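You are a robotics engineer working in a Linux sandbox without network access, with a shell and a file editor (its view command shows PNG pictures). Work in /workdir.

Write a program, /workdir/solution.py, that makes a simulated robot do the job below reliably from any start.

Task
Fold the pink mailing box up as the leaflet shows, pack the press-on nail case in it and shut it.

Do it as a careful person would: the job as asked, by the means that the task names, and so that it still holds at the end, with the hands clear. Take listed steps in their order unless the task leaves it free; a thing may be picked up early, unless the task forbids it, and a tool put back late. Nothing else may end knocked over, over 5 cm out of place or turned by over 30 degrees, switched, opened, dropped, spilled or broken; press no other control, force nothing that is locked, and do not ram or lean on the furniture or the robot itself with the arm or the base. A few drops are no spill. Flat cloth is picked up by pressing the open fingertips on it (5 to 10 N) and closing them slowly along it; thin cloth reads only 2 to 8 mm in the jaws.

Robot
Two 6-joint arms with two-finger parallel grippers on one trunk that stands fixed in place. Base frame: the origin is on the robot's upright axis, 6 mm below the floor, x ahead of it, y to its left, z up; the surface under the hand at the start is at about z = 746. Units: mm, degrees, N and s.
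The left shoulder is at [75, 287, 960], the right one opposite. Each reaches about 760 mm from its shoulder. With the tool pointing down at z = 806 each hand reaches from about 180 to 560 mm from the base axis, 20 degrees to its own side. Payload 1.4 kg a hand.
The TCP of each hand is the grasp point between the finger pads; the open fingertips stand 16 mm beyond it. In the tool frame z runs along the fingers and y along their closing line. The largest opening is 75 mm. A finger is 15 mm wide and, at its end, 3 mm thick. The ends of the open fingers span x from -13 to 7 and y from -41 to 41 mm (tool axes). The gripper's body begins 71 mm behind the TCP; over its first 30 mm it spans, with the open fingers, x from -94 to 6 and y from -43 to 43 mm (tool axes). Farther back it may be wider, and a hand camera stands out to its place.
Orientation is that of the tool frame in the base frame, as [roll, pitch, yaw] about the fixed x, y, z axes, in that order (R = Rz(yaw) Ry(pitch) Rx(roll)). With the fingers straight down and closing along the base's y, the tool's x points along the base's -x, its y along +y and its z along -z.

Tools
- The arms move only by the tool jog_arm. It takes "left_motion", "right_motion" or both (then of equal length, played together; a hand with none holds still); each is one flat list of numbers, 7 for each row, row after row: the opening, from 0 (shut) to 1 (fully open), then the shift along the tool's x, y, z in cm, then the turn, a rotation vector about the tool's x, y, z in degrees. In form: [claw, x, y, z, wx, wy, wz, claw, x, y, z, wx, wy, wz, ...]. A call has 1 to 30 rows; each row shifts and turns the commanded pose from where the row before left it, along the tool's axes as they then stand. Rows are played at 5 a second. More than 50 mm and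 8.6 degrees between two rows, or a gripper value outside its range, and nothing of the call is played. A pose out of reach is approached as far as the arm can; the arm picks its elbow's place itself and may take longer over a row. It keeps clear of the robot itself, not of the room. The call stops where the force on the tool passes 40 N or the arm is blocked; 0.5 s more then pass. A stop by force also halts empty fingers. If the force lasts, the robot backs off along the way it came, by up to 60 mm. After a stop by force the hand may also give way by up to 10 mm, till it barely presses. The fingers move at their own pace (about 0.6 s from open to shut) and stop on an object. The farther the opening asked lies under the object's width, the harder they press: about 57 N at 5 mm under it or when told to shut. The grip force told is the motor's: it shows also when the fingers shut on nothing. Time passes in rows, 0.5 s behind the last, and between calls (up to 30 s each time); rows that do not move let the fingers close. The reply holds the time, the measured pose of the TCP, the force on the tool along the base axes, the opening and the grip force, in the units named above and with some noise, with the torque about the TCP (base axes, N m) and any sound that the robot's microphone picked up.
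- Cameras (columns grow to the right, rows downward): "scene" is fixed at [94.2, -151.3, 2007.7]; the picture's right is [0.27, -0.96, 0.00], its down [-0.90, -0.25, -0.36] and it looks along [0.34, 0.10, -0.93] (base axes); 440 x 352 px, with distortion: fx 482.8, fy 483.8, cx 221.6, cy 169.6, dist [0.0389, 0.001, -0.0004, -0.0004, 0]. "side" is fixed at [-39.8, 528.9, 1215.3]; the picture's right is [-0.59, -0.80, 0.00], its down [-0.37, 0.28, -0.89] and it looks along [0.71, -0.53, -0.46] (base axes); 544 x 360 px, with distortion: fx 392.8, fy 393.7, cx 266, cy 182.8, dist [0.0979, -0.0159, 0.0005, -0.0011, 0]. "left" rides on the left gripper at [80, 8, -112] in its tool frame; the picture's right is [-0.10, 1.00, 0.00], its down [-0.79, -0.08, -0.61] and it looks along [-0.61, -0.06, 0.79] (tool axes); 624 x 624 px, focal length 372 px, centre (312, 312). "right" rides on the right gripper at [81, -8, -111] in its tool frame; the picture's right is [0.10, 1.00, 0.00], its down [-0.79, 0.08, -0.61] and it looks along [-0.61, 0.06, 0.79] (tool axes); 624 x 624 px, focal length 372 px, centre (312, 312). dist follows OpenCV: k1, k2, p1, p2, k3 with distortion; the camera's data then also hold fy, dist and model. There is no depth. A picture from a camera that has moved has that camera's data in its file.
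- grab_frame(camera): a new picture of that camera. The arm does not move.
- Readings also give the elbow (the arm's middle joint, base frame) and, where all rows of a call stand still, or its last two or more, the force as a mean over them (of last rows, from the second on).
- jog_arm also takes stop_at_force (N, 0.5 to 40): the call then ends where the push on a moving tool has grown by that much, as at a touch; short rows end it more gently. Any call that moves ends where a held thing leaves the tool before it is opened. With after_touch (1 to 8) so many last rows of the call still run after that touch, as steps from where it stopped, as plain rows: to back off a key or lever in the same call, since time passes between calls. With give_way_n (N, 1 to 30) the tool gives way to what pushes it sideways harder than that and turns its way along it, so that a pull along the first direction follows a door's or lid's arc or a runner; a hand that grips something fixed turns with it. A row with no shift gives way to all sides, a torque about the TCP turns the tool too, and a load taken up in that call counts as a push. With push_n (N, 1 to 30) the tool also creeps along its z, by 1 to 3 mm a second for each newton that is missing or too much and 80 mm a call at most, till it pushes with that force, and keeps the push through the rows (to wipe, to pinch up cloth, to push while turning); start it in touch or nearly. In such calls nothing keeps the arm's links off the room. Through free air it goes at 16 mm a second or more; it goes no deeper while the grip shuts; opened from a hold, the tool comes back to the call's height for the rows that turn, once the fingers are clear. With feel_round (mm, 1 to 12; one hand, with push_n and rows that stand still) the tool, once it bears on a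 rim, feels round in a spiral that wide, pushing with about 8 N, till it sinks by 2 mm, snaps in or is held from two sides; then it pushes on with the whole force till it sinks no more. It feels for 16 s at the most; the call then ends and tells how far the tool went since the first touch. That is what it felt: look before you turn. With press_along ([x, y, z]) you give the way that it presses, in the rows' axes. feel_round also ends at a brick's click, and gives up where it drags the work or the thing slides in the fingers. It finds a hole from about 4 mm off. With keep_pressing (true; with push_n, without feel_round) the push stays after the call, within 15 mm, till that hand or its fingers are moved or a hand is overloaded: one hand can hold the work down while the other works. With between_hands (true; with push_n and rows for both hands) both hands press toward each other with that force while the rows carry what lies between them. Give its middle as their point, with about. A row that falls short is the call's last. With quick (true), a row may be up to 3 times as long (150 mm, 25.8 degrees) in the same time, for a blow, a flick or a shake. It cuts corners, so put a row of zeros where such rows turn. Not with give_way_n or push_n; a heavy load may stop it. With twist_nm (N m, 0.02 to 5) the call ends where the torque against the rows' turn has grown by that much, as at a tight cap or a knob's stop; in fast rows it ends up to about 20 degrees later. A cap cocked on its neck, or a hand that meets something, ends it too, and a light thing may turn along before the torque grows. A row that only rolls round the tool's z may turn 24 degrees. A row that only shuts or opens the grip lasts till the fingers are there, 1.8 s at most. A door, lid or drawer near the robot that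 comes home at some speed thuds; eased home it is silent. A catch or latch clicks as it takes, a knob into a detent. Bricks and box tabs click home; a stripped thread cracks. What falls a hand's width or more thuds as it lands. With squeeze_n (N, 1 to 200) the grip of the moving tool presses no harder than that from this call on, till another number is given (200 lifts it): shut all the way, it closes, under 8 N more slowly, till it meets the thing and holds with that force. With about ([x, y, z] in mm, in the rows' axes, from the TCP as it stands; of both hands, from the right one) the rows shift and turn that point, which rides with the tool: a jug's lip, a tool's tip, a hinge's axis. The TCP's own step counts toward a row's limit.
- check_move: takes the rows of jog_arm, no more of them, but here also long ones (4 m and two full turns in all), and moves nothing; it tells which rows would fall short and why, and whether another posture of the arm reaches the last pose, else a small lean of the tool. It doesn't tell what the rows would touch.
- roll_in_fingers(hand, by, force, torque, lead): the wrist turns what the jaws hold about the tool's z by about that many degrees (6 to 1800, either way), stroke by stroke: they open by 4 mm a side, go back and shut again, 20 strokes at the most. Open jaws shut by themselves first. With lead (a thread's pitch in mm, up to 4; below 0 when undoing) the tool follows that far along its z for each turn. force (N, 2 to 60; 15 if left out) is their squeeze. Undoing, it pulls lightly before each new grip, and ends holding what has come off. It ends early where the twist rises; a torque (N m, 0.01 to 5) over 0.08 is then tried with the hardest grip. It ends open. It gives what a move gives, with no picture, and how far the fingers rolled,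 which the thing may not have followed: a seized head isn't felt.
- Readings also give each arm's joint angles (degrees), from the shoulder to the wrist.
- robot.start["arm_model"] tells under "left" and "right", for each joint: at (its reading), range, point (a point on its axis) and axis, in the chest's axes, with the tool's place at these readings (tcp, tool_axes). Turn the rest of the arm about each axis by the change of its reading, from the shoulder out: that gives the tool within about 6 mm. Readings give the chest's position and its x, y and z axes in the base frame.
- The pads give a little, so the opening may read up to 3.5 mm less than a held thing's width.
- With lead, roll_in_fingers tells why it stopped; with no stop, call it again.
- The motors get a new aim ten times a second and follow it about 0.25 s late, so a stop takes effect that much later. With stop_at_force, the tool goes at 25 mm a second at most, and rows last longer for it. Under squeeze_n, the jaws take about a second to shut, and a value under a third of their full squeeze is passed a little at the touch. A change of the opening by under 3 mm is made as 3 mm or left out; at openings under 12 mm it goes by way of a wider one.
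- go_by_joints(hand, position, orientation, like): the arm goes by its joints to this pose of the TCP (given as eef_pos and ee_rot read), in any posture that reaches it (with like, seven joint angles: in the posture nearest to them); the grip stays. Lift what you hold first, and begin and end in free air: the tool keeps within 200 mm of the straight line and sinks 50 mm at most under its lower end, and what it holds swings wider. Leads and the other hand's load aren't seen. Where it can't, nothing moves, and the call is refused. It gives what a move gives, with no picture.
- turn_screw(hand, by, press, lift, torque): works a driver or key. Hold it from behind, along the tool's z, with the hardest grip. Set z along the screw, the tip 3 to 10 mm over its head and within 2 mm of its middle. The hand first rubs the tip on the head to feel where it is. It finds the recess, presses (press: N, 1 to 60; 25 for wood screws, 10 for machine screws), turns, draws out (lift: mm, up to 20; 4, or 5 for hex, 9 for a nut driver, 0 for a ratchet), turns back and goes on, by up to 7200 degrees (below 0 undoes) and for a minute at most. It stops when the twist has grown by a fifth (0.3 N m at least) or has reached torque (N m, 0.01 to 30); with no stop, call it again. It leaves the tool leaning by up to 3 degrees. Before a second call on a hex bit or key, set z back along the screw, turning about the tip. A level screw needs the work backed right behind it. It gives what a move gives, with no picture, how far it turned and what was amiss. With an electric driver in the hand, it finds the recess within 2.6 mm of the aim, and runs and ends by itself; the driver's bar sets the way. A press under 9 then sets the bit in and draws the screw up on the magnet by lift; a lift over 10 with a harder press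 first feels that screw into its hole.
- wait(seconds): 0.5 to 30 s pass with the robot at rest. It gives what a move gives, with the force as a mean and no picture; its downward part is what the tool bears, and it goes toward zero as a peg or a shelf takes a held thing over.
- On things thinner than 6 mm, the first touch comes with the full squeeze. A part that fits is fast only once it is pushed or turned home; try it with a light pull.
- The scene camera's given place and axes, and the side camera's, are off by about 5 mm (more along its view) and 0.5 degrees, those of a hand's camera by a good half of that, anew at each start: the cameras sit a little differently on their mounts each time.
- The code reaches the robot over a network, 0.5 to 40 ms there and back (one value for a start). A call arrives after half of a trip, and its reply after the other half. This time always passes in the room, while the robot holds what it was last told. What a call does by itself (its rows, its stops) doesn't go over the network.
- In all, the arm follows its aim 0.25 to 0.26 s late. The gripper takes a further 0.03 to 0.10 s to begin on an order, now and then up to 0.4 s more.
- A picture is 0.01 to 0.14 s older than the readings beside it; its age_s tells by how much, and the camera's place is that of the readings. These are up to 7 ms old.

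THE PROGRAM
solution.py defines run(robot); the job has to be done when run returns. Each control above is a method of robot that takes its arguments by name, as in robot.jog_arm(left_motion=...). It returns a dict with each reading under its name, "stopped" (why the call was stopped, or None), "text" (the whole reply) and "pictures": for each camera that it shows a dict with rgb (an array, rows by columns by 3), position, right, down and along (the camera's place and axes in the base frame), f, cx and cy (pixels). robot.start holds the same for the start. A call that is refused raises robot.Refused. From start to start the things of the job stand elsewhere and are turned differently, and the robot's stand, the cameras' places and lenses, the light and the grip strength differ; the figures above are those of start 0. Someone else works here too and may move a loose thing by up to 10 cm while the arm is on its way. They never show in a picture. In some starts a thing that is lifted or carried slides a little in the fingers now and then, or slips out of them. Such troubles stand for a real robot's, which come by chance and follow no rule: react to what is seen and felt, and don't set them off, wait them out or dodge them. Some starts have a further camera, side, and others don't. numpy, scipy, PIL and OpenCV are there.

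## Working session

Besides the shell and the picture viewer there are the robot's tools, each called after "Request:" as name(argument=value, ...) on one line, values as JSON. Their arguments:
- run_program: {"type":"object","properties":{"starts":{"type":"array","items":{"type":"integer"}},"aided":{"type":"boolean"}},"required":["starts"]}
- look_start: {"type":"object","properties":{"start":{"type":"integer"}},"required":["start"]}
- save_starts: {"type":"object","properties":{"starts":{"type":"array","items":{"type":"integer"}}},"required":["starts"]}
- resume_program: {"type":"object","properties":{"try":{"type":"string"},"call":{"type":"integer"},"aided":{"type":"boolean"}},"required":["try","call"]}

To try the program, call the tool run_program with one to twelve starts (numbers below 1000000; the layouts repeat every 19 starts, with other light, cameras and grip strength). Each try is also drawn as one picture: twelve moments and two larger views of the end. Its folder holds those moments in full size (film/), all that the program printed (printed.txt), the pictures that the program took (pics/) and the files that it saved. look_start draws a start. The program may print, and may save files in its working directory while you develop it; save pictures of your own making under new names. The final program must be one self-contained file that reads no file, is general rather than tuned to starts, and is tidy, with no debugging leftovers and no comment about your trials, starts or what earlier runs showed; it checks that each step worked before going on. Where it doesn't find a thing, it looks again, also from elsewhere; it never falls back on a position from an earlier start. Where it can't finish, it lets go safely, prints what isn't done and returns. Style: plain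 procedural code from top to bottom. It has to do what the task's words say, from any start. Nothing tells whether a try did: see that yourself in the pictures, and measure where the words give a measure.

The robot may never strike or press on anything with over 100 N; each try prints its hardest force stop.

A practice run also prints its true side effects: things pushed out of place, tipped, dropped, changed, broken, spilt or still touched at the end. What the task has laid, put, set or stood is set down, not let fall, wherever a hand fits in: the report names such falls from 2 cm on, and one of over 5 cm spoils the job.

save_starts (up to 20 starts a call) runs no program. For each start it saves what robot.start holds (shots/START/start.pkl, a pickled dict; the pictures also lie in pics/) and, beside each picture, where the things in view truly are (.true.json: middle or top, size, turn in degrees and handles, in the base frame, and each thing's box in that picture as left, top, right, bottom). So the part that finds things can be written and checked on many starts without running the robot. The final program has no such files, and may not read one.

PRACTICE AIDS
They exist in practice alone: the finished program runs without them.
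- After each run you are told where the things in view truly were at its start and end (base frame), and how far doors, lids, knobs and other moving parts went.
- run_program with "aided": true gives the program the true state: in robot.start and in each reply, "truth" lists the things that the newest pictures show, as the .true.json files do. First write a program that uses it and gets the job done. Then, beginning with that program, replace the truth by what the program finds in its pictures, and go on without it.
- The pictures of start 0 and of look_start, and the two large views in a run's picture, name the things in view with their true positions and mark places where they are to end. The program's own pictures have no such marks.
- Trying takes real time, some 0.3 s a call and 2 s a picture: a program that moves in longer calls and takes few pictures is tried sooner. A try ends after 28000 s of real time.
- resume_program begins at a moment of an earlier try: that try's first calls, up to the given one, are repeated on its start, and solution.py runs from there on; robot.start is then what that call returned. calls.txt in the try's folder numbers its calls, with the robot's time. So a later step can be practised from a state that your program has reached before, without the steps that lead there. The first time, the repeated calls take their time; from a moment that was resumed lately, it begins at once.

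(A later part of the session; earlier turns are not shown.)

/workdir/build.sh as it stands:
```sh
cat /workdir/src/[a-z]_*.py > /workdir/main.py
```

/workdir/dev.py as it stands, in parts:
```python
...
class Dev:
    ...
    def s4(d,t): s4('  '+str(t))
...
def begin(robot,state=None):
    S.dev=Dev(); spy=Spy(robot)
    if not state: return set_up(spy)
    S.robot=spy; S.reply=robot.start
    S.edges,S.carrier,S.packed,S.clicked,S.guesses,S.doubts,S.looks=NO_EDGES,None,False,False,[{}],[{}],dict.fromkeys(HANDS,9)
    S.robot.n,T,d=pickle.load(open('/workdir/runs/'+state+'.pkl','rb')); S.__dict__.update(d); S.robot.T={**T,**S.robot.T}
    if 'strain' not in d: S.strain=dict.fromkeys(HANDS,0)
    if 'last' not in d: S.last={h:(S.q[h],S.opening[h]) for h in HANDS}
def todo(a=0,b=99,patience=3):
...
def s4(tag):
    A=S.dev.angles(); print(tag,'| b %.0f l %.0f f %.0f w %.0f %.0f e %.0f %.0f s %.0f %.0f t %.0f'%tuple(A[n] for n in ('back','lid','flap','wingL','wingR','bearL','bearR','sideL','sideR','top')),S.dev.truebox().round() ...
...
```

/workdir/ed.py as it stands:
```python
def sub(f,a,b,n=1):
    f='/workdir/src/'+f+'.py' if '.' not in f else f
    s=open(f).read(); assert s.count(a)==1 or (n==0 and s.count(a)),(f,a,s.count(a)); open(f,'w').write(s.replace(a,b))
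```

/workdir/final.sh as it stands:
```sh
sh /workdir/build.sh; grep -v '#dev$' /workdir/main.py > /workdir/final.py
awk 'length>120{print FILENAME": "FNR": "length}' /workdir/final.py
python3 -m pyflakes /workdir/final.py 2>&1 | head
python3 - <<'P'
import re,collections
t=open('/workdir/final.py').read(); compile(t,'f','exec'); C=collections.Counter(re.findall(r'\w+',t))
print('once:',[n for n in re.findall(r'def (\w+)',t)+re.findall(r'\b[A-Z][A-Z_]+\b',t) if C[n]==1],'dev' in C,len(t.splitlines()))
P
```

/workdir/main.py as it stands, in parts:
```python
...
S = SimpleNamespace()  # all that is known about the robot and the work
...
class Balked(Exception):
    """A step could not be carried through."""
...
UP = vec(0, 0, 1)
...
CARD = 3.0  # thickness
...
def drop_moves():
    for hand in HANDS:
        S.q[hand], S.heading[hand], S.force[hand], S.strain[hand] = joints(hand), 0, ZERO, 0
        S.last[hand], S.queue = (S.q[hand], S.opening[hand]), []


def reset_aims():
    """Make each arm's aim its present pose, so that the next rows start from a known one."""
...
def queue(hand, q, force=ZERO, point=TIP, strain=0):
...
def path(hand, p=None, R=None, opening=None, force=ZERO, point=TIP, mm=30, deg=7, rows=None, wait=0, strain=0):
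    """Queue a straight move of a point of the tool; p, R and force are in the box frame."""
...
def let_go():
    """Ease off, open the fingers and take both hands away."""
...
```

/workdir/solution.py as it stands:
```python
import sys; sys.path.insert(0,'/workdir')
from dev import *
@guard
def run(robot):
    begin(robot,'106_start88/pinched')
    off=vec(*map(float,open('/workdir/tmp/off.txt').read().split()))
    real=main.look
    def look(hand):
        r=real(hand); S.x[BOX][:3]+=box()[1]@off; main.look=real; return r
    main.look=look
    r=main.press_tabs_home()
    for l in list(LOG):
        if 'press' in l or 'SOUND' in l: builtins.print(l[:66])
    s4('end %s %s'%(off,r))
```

Request:
resume_program(try="106_start88", call=213, aided=true)

```text
start 88: the program ran to its end; ended at 552 s after 18 calls; force stops 0; side effects: none; picture: runs/107_start88/film.png
truly, at the start (base frame, mm): pink mailing box middle [442.0, 228.0, 742.0], turned 76.0 degrees; press-on nail case middle [663.0, -12.0, 752.0], turned -56.0 degrees; pink mailing box inside top [440.0, 229.0, 744.0], turned 76.0 degrees; pink mailing box lid middle [270.0, 270.0, 742.0], turned to 0.0 degrees (shut 90.0, open 0.0); pink mailing box back wall middle [354.0, 250.0, 742.0], turned to -0.0 degrees (shut 90.0, open 0.0); pink mailing box left lid wing middle [245.0, 175.0, 742.0], turned to 0.0 degrees (shut 90.0, open 0.0); pink mailing box right lid wing middle [291.0, 366.0, 742.0], turned to 0.0 degrees (shut 90.0, open 0.0); pink mailing box lid flap middle [192.0, 289.0, 742.0], turned to 0.0 degrees (shut 90.0, open 0.0); pink mailing box left back ear middle [329.0, 145.0, 742.0], turned to 0.0 degrees (shut 90.0, open 0.0); pink mailing box right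 back ear middle [380.0, 354.0, 742.0], turned to 0.0 degrees (shut 90.0, open 0.0); pink mailing box left side middle [416.0, 123.0, 742.0], turned to 0.0 degrees (shut 90.0, open 0.0); pink mailing box right side middle [467.0, 334.0, 742.0], turned to 0.0 degrees (shut 90.0, open 0.0); pink mailing box front wall middle [530.0, 207.0, 742.0], turned to -0.0 degrees (shut 90.0, open 0.0); pink mailing box left front ear middle [507.0, 102.0, 742.0], turned to -0.0 degrees (shut 90.0, open 0.0); pink mailing box wall top middle [554.0, 201.0, 742.0], turned to -0.0 degrees (shut 90.0, open 0.0); pink mailing box right front ear middle [557.0, 312.0, 742.0], turned to -0.0 degrees (shut 90.0, open 0.0)
truly, at the end (base frame, mm): pink mailing box middle [408.0, 55.0, 742.0], turned 15.0 degrees; press-on nail case middle [683.0, -6.0, 752.0], turned -56.0 degrees; pink mailing box inside top [408.0, 57.0, 744.0], turned 15.0 degrees; pink mailing box wall top middle [426.0, -8.0, 785.0], turned to 92.8 degrees (shut 90.0, open 0.0); pink mailing box inner wall middle [425.0, -5.0, 764.0], turned to 86.3 degrees (shut 90.0, open 0.0); pink mailing box front wall middle [427.0, -12.0, 764.0], turned to 89.3 degrees (shut 90.0, open 0.0); pink mailing box right front ear middle [483.0, 7.0, 764.0], turned to 89.5 degrees (shut 90.0, open 0.0); pink mailing box left front ear middle [368.0, -24.0, 764.0], turned to 89.5 degrees (shut 90.0, open 0.0); pink mailing box right side middle [492.0, 78.0, 764.0], turned to 89.7 degrees (shut 90.0, open 0.0); pink mailing box left side middle [325.0, 33.0, 764.0], turned to 89.7 degrees (shut 90.0, open 0.0); pink mailing box right back ear middle [452.0, 134.0, 764.0], turned to 93.7 degrees (shut 90.0, open 0.0); pink mailing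 box left back ear middle [331.0, 102.0, 764.0], turned to 92.2 degrees (shut 90.0, open 0.0); pink mailing box back wall middle [385.0, 143.0, 742.0], turned to -0.1 degrees (shut 90.0, open 0.0); pink mailing box lid middle [362.0, 226.0, 742.0], turned to 0.1 degrees (shut 90.0, open 0.0); pink mailing box right lid wing middle [456.0, 254.0, 742.0], turned to 0.0 degrees (shut 90.0, open 0.0); pink mailing box left lid wing middle [267.0, 203.0, 742.0], turned to 0.0 degrees (shut 90.0, open 0.0)
truly, parts that move: pink mailing box lid turns from 90 (shut) to 0 (open) degrees: 0 at the start, 0 to 0.4 on the way, 0.1 at the end; pink mailing box back wall turns from 90 (shut) to 0 (open) degrees: -0 at the start, -0.4 to 0.1 on the way, -0.1 at the end; pink mailing box left lid wing turns from 90 (shut) to 0 (open) degrees: 0 at the start, 0 to 0 on the way, 0 at the end; pink mailing box right lid wing turns from 90 (shut) to 0 (open) degrees: 0 at the start, 0 to 0 on the way, 0 at the end; pink mailing box lid flap turns from 90 (shut) to 0 (open) degrees: 0 at the start, 0 to 0 on the way, 0 at the end; pink mailing box left back ear turns from 90 (shut) to 0 (open) degrees: 0 at the start, -10.9 to 172 on the way, 92.2 at the end; pink mailing box right back ear turns from 90 (shut) to 0 (open) degrees: 0 at the start, -17.2 to 172 on the way, 93.7 at the end; pink mailing box left side turns from 90 (shut) to 0 (open) degrees: 0 at the start, 0 to 139.5 on the way, 89.7 at the end
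  press [ 66. -60.  46.] w20 F [ 0.  0. -8.] | 91 60 120 | s 88 90
  press [ 62. -58.  41.] w20 F [  0.   0. -20.] | 91 60 120 | s 88
  press [ 61. -56.  36.] w20 F [  0.   0. -24.] | 90 72 108 | s 88
  SOUND 222 heard click, click
  press [ 61. -54.  31.] w20 F [  0.   0. -28.] | 90 92 89 | s 89 
  press [ 61. -54.  31.] w20 F [  0.   0. -28.] | 90 93 88 | s 90 
  press [ 61. -54.  30.] w20 F [  0.   0. -29.] | 90 94 87 | s 90 
  press [ 61. -54.  30.] w20 F [  0.   0. -30.] | 90 94 86 | s 90 
end [ 0. -4.  0.] True | b -0 l 0 f 0 w 0 0 e 92 94 s 90 90 t 93 [408.  55. 740.  15.]
```

```bash
cd /workdir; echo 0 4 0 > tmp/off.txt
```

```text
(no output)
```

Request:
resume_program(try="106_start88", call=213, aided=true)

```text
start 88: the program ran to its end; ended at 545 s after 15 calls; force stops 0; side effects: none; picture: runs/108_start88/film.png
truly, at the start (base frame, mm): pink mailing box middle [442.0, 228.0, 742.0], turned 76.0 degrees; press-on nail case middle [663.0, -12.0, 752.0], turned -56.0 degrees; pink mailing box inside top [440.0, 229.0, 744.0], turned 76.0 degrees; pink mailing box lid middle [270.0, 270.0, 742.0], turned to 0.0 degrees (shut 90.0, open 0.0); pink mailing box back wall middle [354.0, 250.0, 742.0], turned to -0.0 degrees (shut 90.0, open 0.0); pink mailing box left lid wing middle [245.0, 175.0, 742.0], turned to 0.0 degrees (shut 90.0, open 0.0); pink mailing box right lid wing middle [291.0, 366.0, 742.0], turned to 0.0 degrees (shut 90.0, open 0.0); pink mailing box lid flap middle [192.0, 289.0, 742.0], turned to 0.0 degrees (shut 90.0, open 0.0); pink mailing box left back ear middle [329.0, 145.0, 742.0], turned to 0.0 degrees (shut 90.0, open 0.0); pink mailing box right back ear middle [380.0, 354.0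, 742.0], turned to 0.0 degrees (shut 90.0, open 0.0); pink mailing box left side middle [416.0, 123.0, 742.0], turned to 0.0 degrees (shut 90.0, open 0.0); pink mailing box right side middle [467.0, 334.0, 742.0], turned to 0.0 degrees (shut 90.0, open 0.0); pink mailing box front wall middle [530.0, 207.0, 742.0], turned to -0.0 degrees (shut 90.0, open 0.0); pink mailing box left front ear middle [507.0, 102.0, 742.0], turned to -0.0 degrees (shut 90.0, open 0.0); pink mailing box wall top middle [554.0, 201.0, 742.0], turned to -0.0 degrees (shut 90.0, open 0.0); pink mailing box right front ear middle [557.0, 312.0, 742.0], turned to -0.0 degrees (shut 90.0, open 0.0)
truly, at the end (base frame, mm): pink mailing box middle [408.0, 55.0, 742.0], turned 15.0 degrees; press-on nail case middle [683.0, -6.0, 752.0], turned -56.0 degrees; pink mailing box inside top [408.0, 57.0, 744.0], turned 15.0 degrees; pink mailing box wall top middle [426.0, -8.0, 785.0], turned to 93.4 degrees (shut 90.0, open 0.0); pink mailing box inner wall middle [425.0, -5.0, 764.0], turned to 85.6 degrees (shut 90.0, open 0.0); pink mailing box front wall middle [426.0, -12.0, 764.0], turned to 89.3 degrees (shut 90.0, open 0.0); pink mailing box right front ear middle [483.0, 7.0, 764.0], turned to 89.5 degrees (shut 90.0, open 0.0); pink mailing box left front ear middle [368.0, -24.0, 764.0], turned to 89.5 degrees (shut 90.0, open 0.0); pink mailing box right side middle [492.0, 78.0, 764.0], turned to 89.8 degrees (shut 90.0, open 0.0); pink mailing box left side middle [325.0, 33.0, 764.0], turned to 89.8 degrees (shut 90.0, open 0.0); pink mailing box right back ear middle [452.0, 134.0, 764.0], turned to 93.8 degrees (shut 90.0, open 0.0); pink mailing box left back ear middle [331.0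, 102.0, 764.0], turned to 92.3 degrees (shut 90.0, open 0.0); pink mailing box back wall middle [385.0, 143.0, 742.0], turned to -0.0 degrees (shut 90.0, open 0.0); pink mailing box lid middle [362.0, 226.0, 742.0], turned to 0.0 degrees (shut 90.0, open 0.0); pink mailing box right lid wing middle [456.0, 254.0, 742.0], turned to 0.0 degrees (shut 90.0, open 0.0); pink mailing box left lid wing middle [267.0, 203.0, 742.0], turned to 0.0 degrees (shut 90.0, open 0.0)
truly, parts that move: pink mailing box lid turns from 90 (shut) to 0 (open) degrees: 0 at the start, 0 to 0 on the way, 0 at the end; pink mailing box back wall turns from 90 (shut) to 0 (open) degrees: -0 at the start, -0.1 to -0 on the way, -0 at the end; pink mailing box left lid wing turns from 90 (shut) to 0 (open) degrees: 0 at the start, 0 to 0 on the way, 0 at the end; pink mailing box right lid wing turns from 90 (shut) to 0 (open) degrees: 0 at the start, 0 to 0 on the way, 0 at the end; pink mailing box lid flap turns from 90 (shut) to 0 (open) degrees: 0 at the start, 0 to 0 on the way, 0 at the end; pink mailing box left back ear turns from 90 (shut) to 0 (open) degrees: 0 at the start, 0 to 92.3 on the way, 92.3 at the end; pink mailing box right back ear turns from 90 (shut) to 0 (open) degrees: 0 at the start, 0 to 93.8 on the way, 93.8 at the end; pink mailing box left side turns from 90 (shut) to 0 (open) degrees: 0 at the start, 0 to 89.8 on the way, 89.8 at the end
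  press [ 65. -60.  45.] w20 F [ 0.  0. -8.] | 91 60 120 | s 88 90
  press [ 64. -58.  41.] w20 F [  0.   0. -20.] | 91 60 120 | s 88
  SOUND 220 heard click, click
  press [ 61. -54.  31.] w20 F [  0.   0. -28.] | 90 91 90 | s 89 
  press [ 61. -55.  30.] w20 F [  0.   0. -28.] | 90 95 86 | s 90 
  press [ 61. -54.  29.] w20 F [  0.   0. -29.] | 90 95 86 | s 90 
end [0. 4. 0.] True | b -0 l 0 f 0 w 0 0 e 92 94 s 90 90 t 93 [408.  55. 740.  15.]
```

```bash
cd /workdir; python3 - <<'P'
from ed import sub
sub('g_case', """    path(hand, p + 58 * UP, mm=20)
    path(hand, goal + 55 * UP, turn @ R, mm=25)
""", """    lift = 55 if p[1] < 70 else 150  # over the walls, or over the raised lid
    path(hand, p + (lift + CARD) * UP, mm=20)
    path(hand, goal + lift * UP, turn @ R, mm=25)
""")
P
sh build.sh; cat > inj2.py <<'P'
import sys; sys.path.insert(0,'/workdir')
from dev import *
@guard
def run(robot):
    begin(robot,'106_start87/s15')
    real=main.play; done=[]
    def play(hand,squeeze=None):
        if S.carrier and not done:
            done.append(1); S.queue=[S.queue[0]]*2+[(S.queue[0][0],75)]*3+[(q,75) for q,_ in S.queue[1:5]]+[(S.queue[4][0],0)]*4
            c,S.carrier=S.carrier,None; real(hand,squeeze); S.carrier=c; reset_aims(); drop_moves(); raise Balked('injected drop')
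        return real(hand,squeeze)
    main.play=play
    todo(16,99,4); let_go(); s4('end')
P
cp inj2.py solution.py
```

```text
(no output)
```

Request:
resume_program(try="106_start87", call=409, aided=true)

```text
start 87: the program ran to its end; ended at 1097 s after 105 calls; force stops 0; side effects: none; picture: runs/109_start87/film.png
truly, at the start (base frame, mm): pink mailing box middle [525.0, 154.0, 745.0], turned 16.0 degrees; press-on nail case middle [633.0, -125.0, 754.0], turned -11.0 degrees; pink mailing box inside top [525.0, 155.0, 746.0], turned 16.0 degrees; pink mailing box left back ear middle [397.0, 211.0, 745.0], turned to 0.0 degrees (shut 90.0, open 0.0); pink mailing box left lid wing middle [382.0, 299.0, 745.0], turned to 0.0 degrees (shut 90.0, open 0.0); pink mailing box left side middle [421.0, 124.0, 745.0], turned to 0.0 degrees (shut 90.0, open 0.0); pink mailing box back wall middle [500.0, 241.0, 745.0], turned to -0.0 degrees (shut 90.0, open 0.0); pink mailing box lid middle [477.0, 323.0, 745.0], turned to 0.0 degrees (shut 90.0, open 0.0); pink mailing box lid flap middle [455.0, 401.0, 745.0], turned to 0.0 degrees (shut 90.0, open 0.0); pink mailing box left front ear middle [447.0, 35.0, 745.0], turned to -0.0 degrees (shut 90.0, open 0.0); pink mailing box front wall middle [550.0, 67.0, 745.0], turned to -0.0 degrees (shut 90.0, open 0.0); pink mailing box right lid wing middle [571.0, 353.0, 745.0], turned to 0.0 degrees (shut 90.0, open 0.0); pink mailing box right back ear middle [604.0, 270.0, 745.0], turned to 0.0 degrees (shut 90.0, open 0.0); pink mailing box wall top middle [557.0, 43.0, 745.0], turned to -0.0 degrees (shut 90.0, open 0.0); pink mailing box right side middle [629.0, 184.0,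 745.0], turned to 0.0 degrees (shut 90.0, open 0.0); pink mailing box inner wall middle [564.0, 19.0, 745.0], turned to 0.0 degrees (shut 90.0, open 0.0)
truly, at the end (base frame, mm): pink mailing box middle [434.0, 21.0, 745.0], turned 13.0 degrees; press-on nail case middle [431.0, 26.0, 757.0], turned 11.0 degrees; pink mailing box inside top [433.0, 22.0, 746.0], turned 13.0 degrees; pink mailing box left back ear middle [359.0, 72.0, 766.0], turned to 89.3 degrees (shut 90.0, open 0.0); pink mailing box back wall middle [419.0, 89.0, 766.0], turned to 87.2 degrees (shut 90.0, open 0.0); pink mailing box left front ear middle [390.0, -57.0, 766.0], turned to 89.5 degrees (shut 90.0, open 0.0); pink mailing box right back ear middle [480.0, 99.0, 766.0], turned to 89.3 degrees (shut 90.0, open 0.0); pink mailing box wall top middle [448.0, -44.0, 788.0], turned to 90.8 degrees (shut 90.0, open 0.0); pink mailing box lid middle [432.0, 28.0, 786.0], turned to 94.0 degrees (shut 90.0, open 0.0); pink mailing box front wall middle [449.0, -47.0, 766.0], turned to 89.3 degrees (shut 90.0, open 0.0); pink mailing box inner wall middle [447.0, -40.0, 766.0], turned to 88.3 degrees (shut 90.0, open 0.0); pink mailing box left lid wing middle [355.0, 8.0, 770.0], turned to 98.2 degrees (shut 90.0, open 0.0); pink mailing box lid flap middle [446.0, -36.0, 768.0], turned to 85.6 degrees (shut 90.0, open 0.0); pink mailing box left side middle [349.0, 2.0, 766.0], turned to 89.4 degrees (shut 90.0, open 0.0); pink mailing box right lid wing middle [511.0, 43.0, 770.0], turned to 96.7 degrees (shut 90.0, open 0.0); pink mailing box right front ear middle [506.0, -31.0, 766.0], turned to 89.5 degrees (shut 90.0, open 0.0)
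truly, parts that move: pink mailing box left back ear turns from 90 (shut) to 0 (open) degrees: 0 at the start, -2 to 172 on the way, 89.3 at the end; pink mailing box left lid wing turns from 90 (shut) to 0 (open) degrees: 0 at the start, 0 to 172 on the way, 98.2 at the end; pink mailing box left side turns from 90 (shut) to 0 (open) degrees: 0 at the start, 0 to 135.3 on the way, 89.4 at the end; pink mailing box back wall turns from 90 (shut) to 0 (open) degrees: -0 at the start, -0.6 to 90.8 on the way, 87.2 at the end; pink mailing box lid turns from 90 (shut) to 0 (open) degrees: 0 at the start, -0.2 to 94 on the way, 94 at the end; pink mailing box lid flap turns from 90 (shut) to 0 (open) degrees: 0 at the start, 0 to 134.1 on the way, 85.6 at the end; pink mailing box left front ear turns from 90 (shut) to 0 (open) degrees: -0 at the start, -2 to 172 on the way, 89.5 at the end; pink mailing box front wall turns from 90 (shut) to 0 (open) degrees: -0 at the start, -0.2 to 91 on the way, 89.3 at the end
Trouble with packing the case: injected drop
end | b 87 l 94 f 86 w 98 97 e 89 89 s 89 90 t 91 [434.  21. 744.  13.]
```

```bash
cd /workdir; sh final.sh 2>&1 | grep -v pyflakes; cp final.py solution.py; cp final.py tmp/final_110.py; diff tmp/final_104.py solution.py; grep -nE "open\(|pickle|truth|import (os|sys)" solution.py
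```

```text
once: ['run', 'INTER_LINEAR', 'BORDER_REPLICATE', 'BORDER_CONSTANT'] False 1662
1394,1395c1394,1396
<     path(hand, p + 58 * UP, mm=20)
<     path(hand, goal + 55 * UP, turn @ R, mm=25)
---
>     lift = 55 if p[1] < 70 else 150  # over the walls, or over the raised lid
>     path(hand, p + (lift + CARD) * UP, mm=20)
>     path(hand, goal + lift * UP, turn @ R, mm=25)
1647d1647
<             ('packing the case', LID_PLACE, pack_case),
1648a1649
>             ('packing the case', LID_PLACE, pack_case),
```

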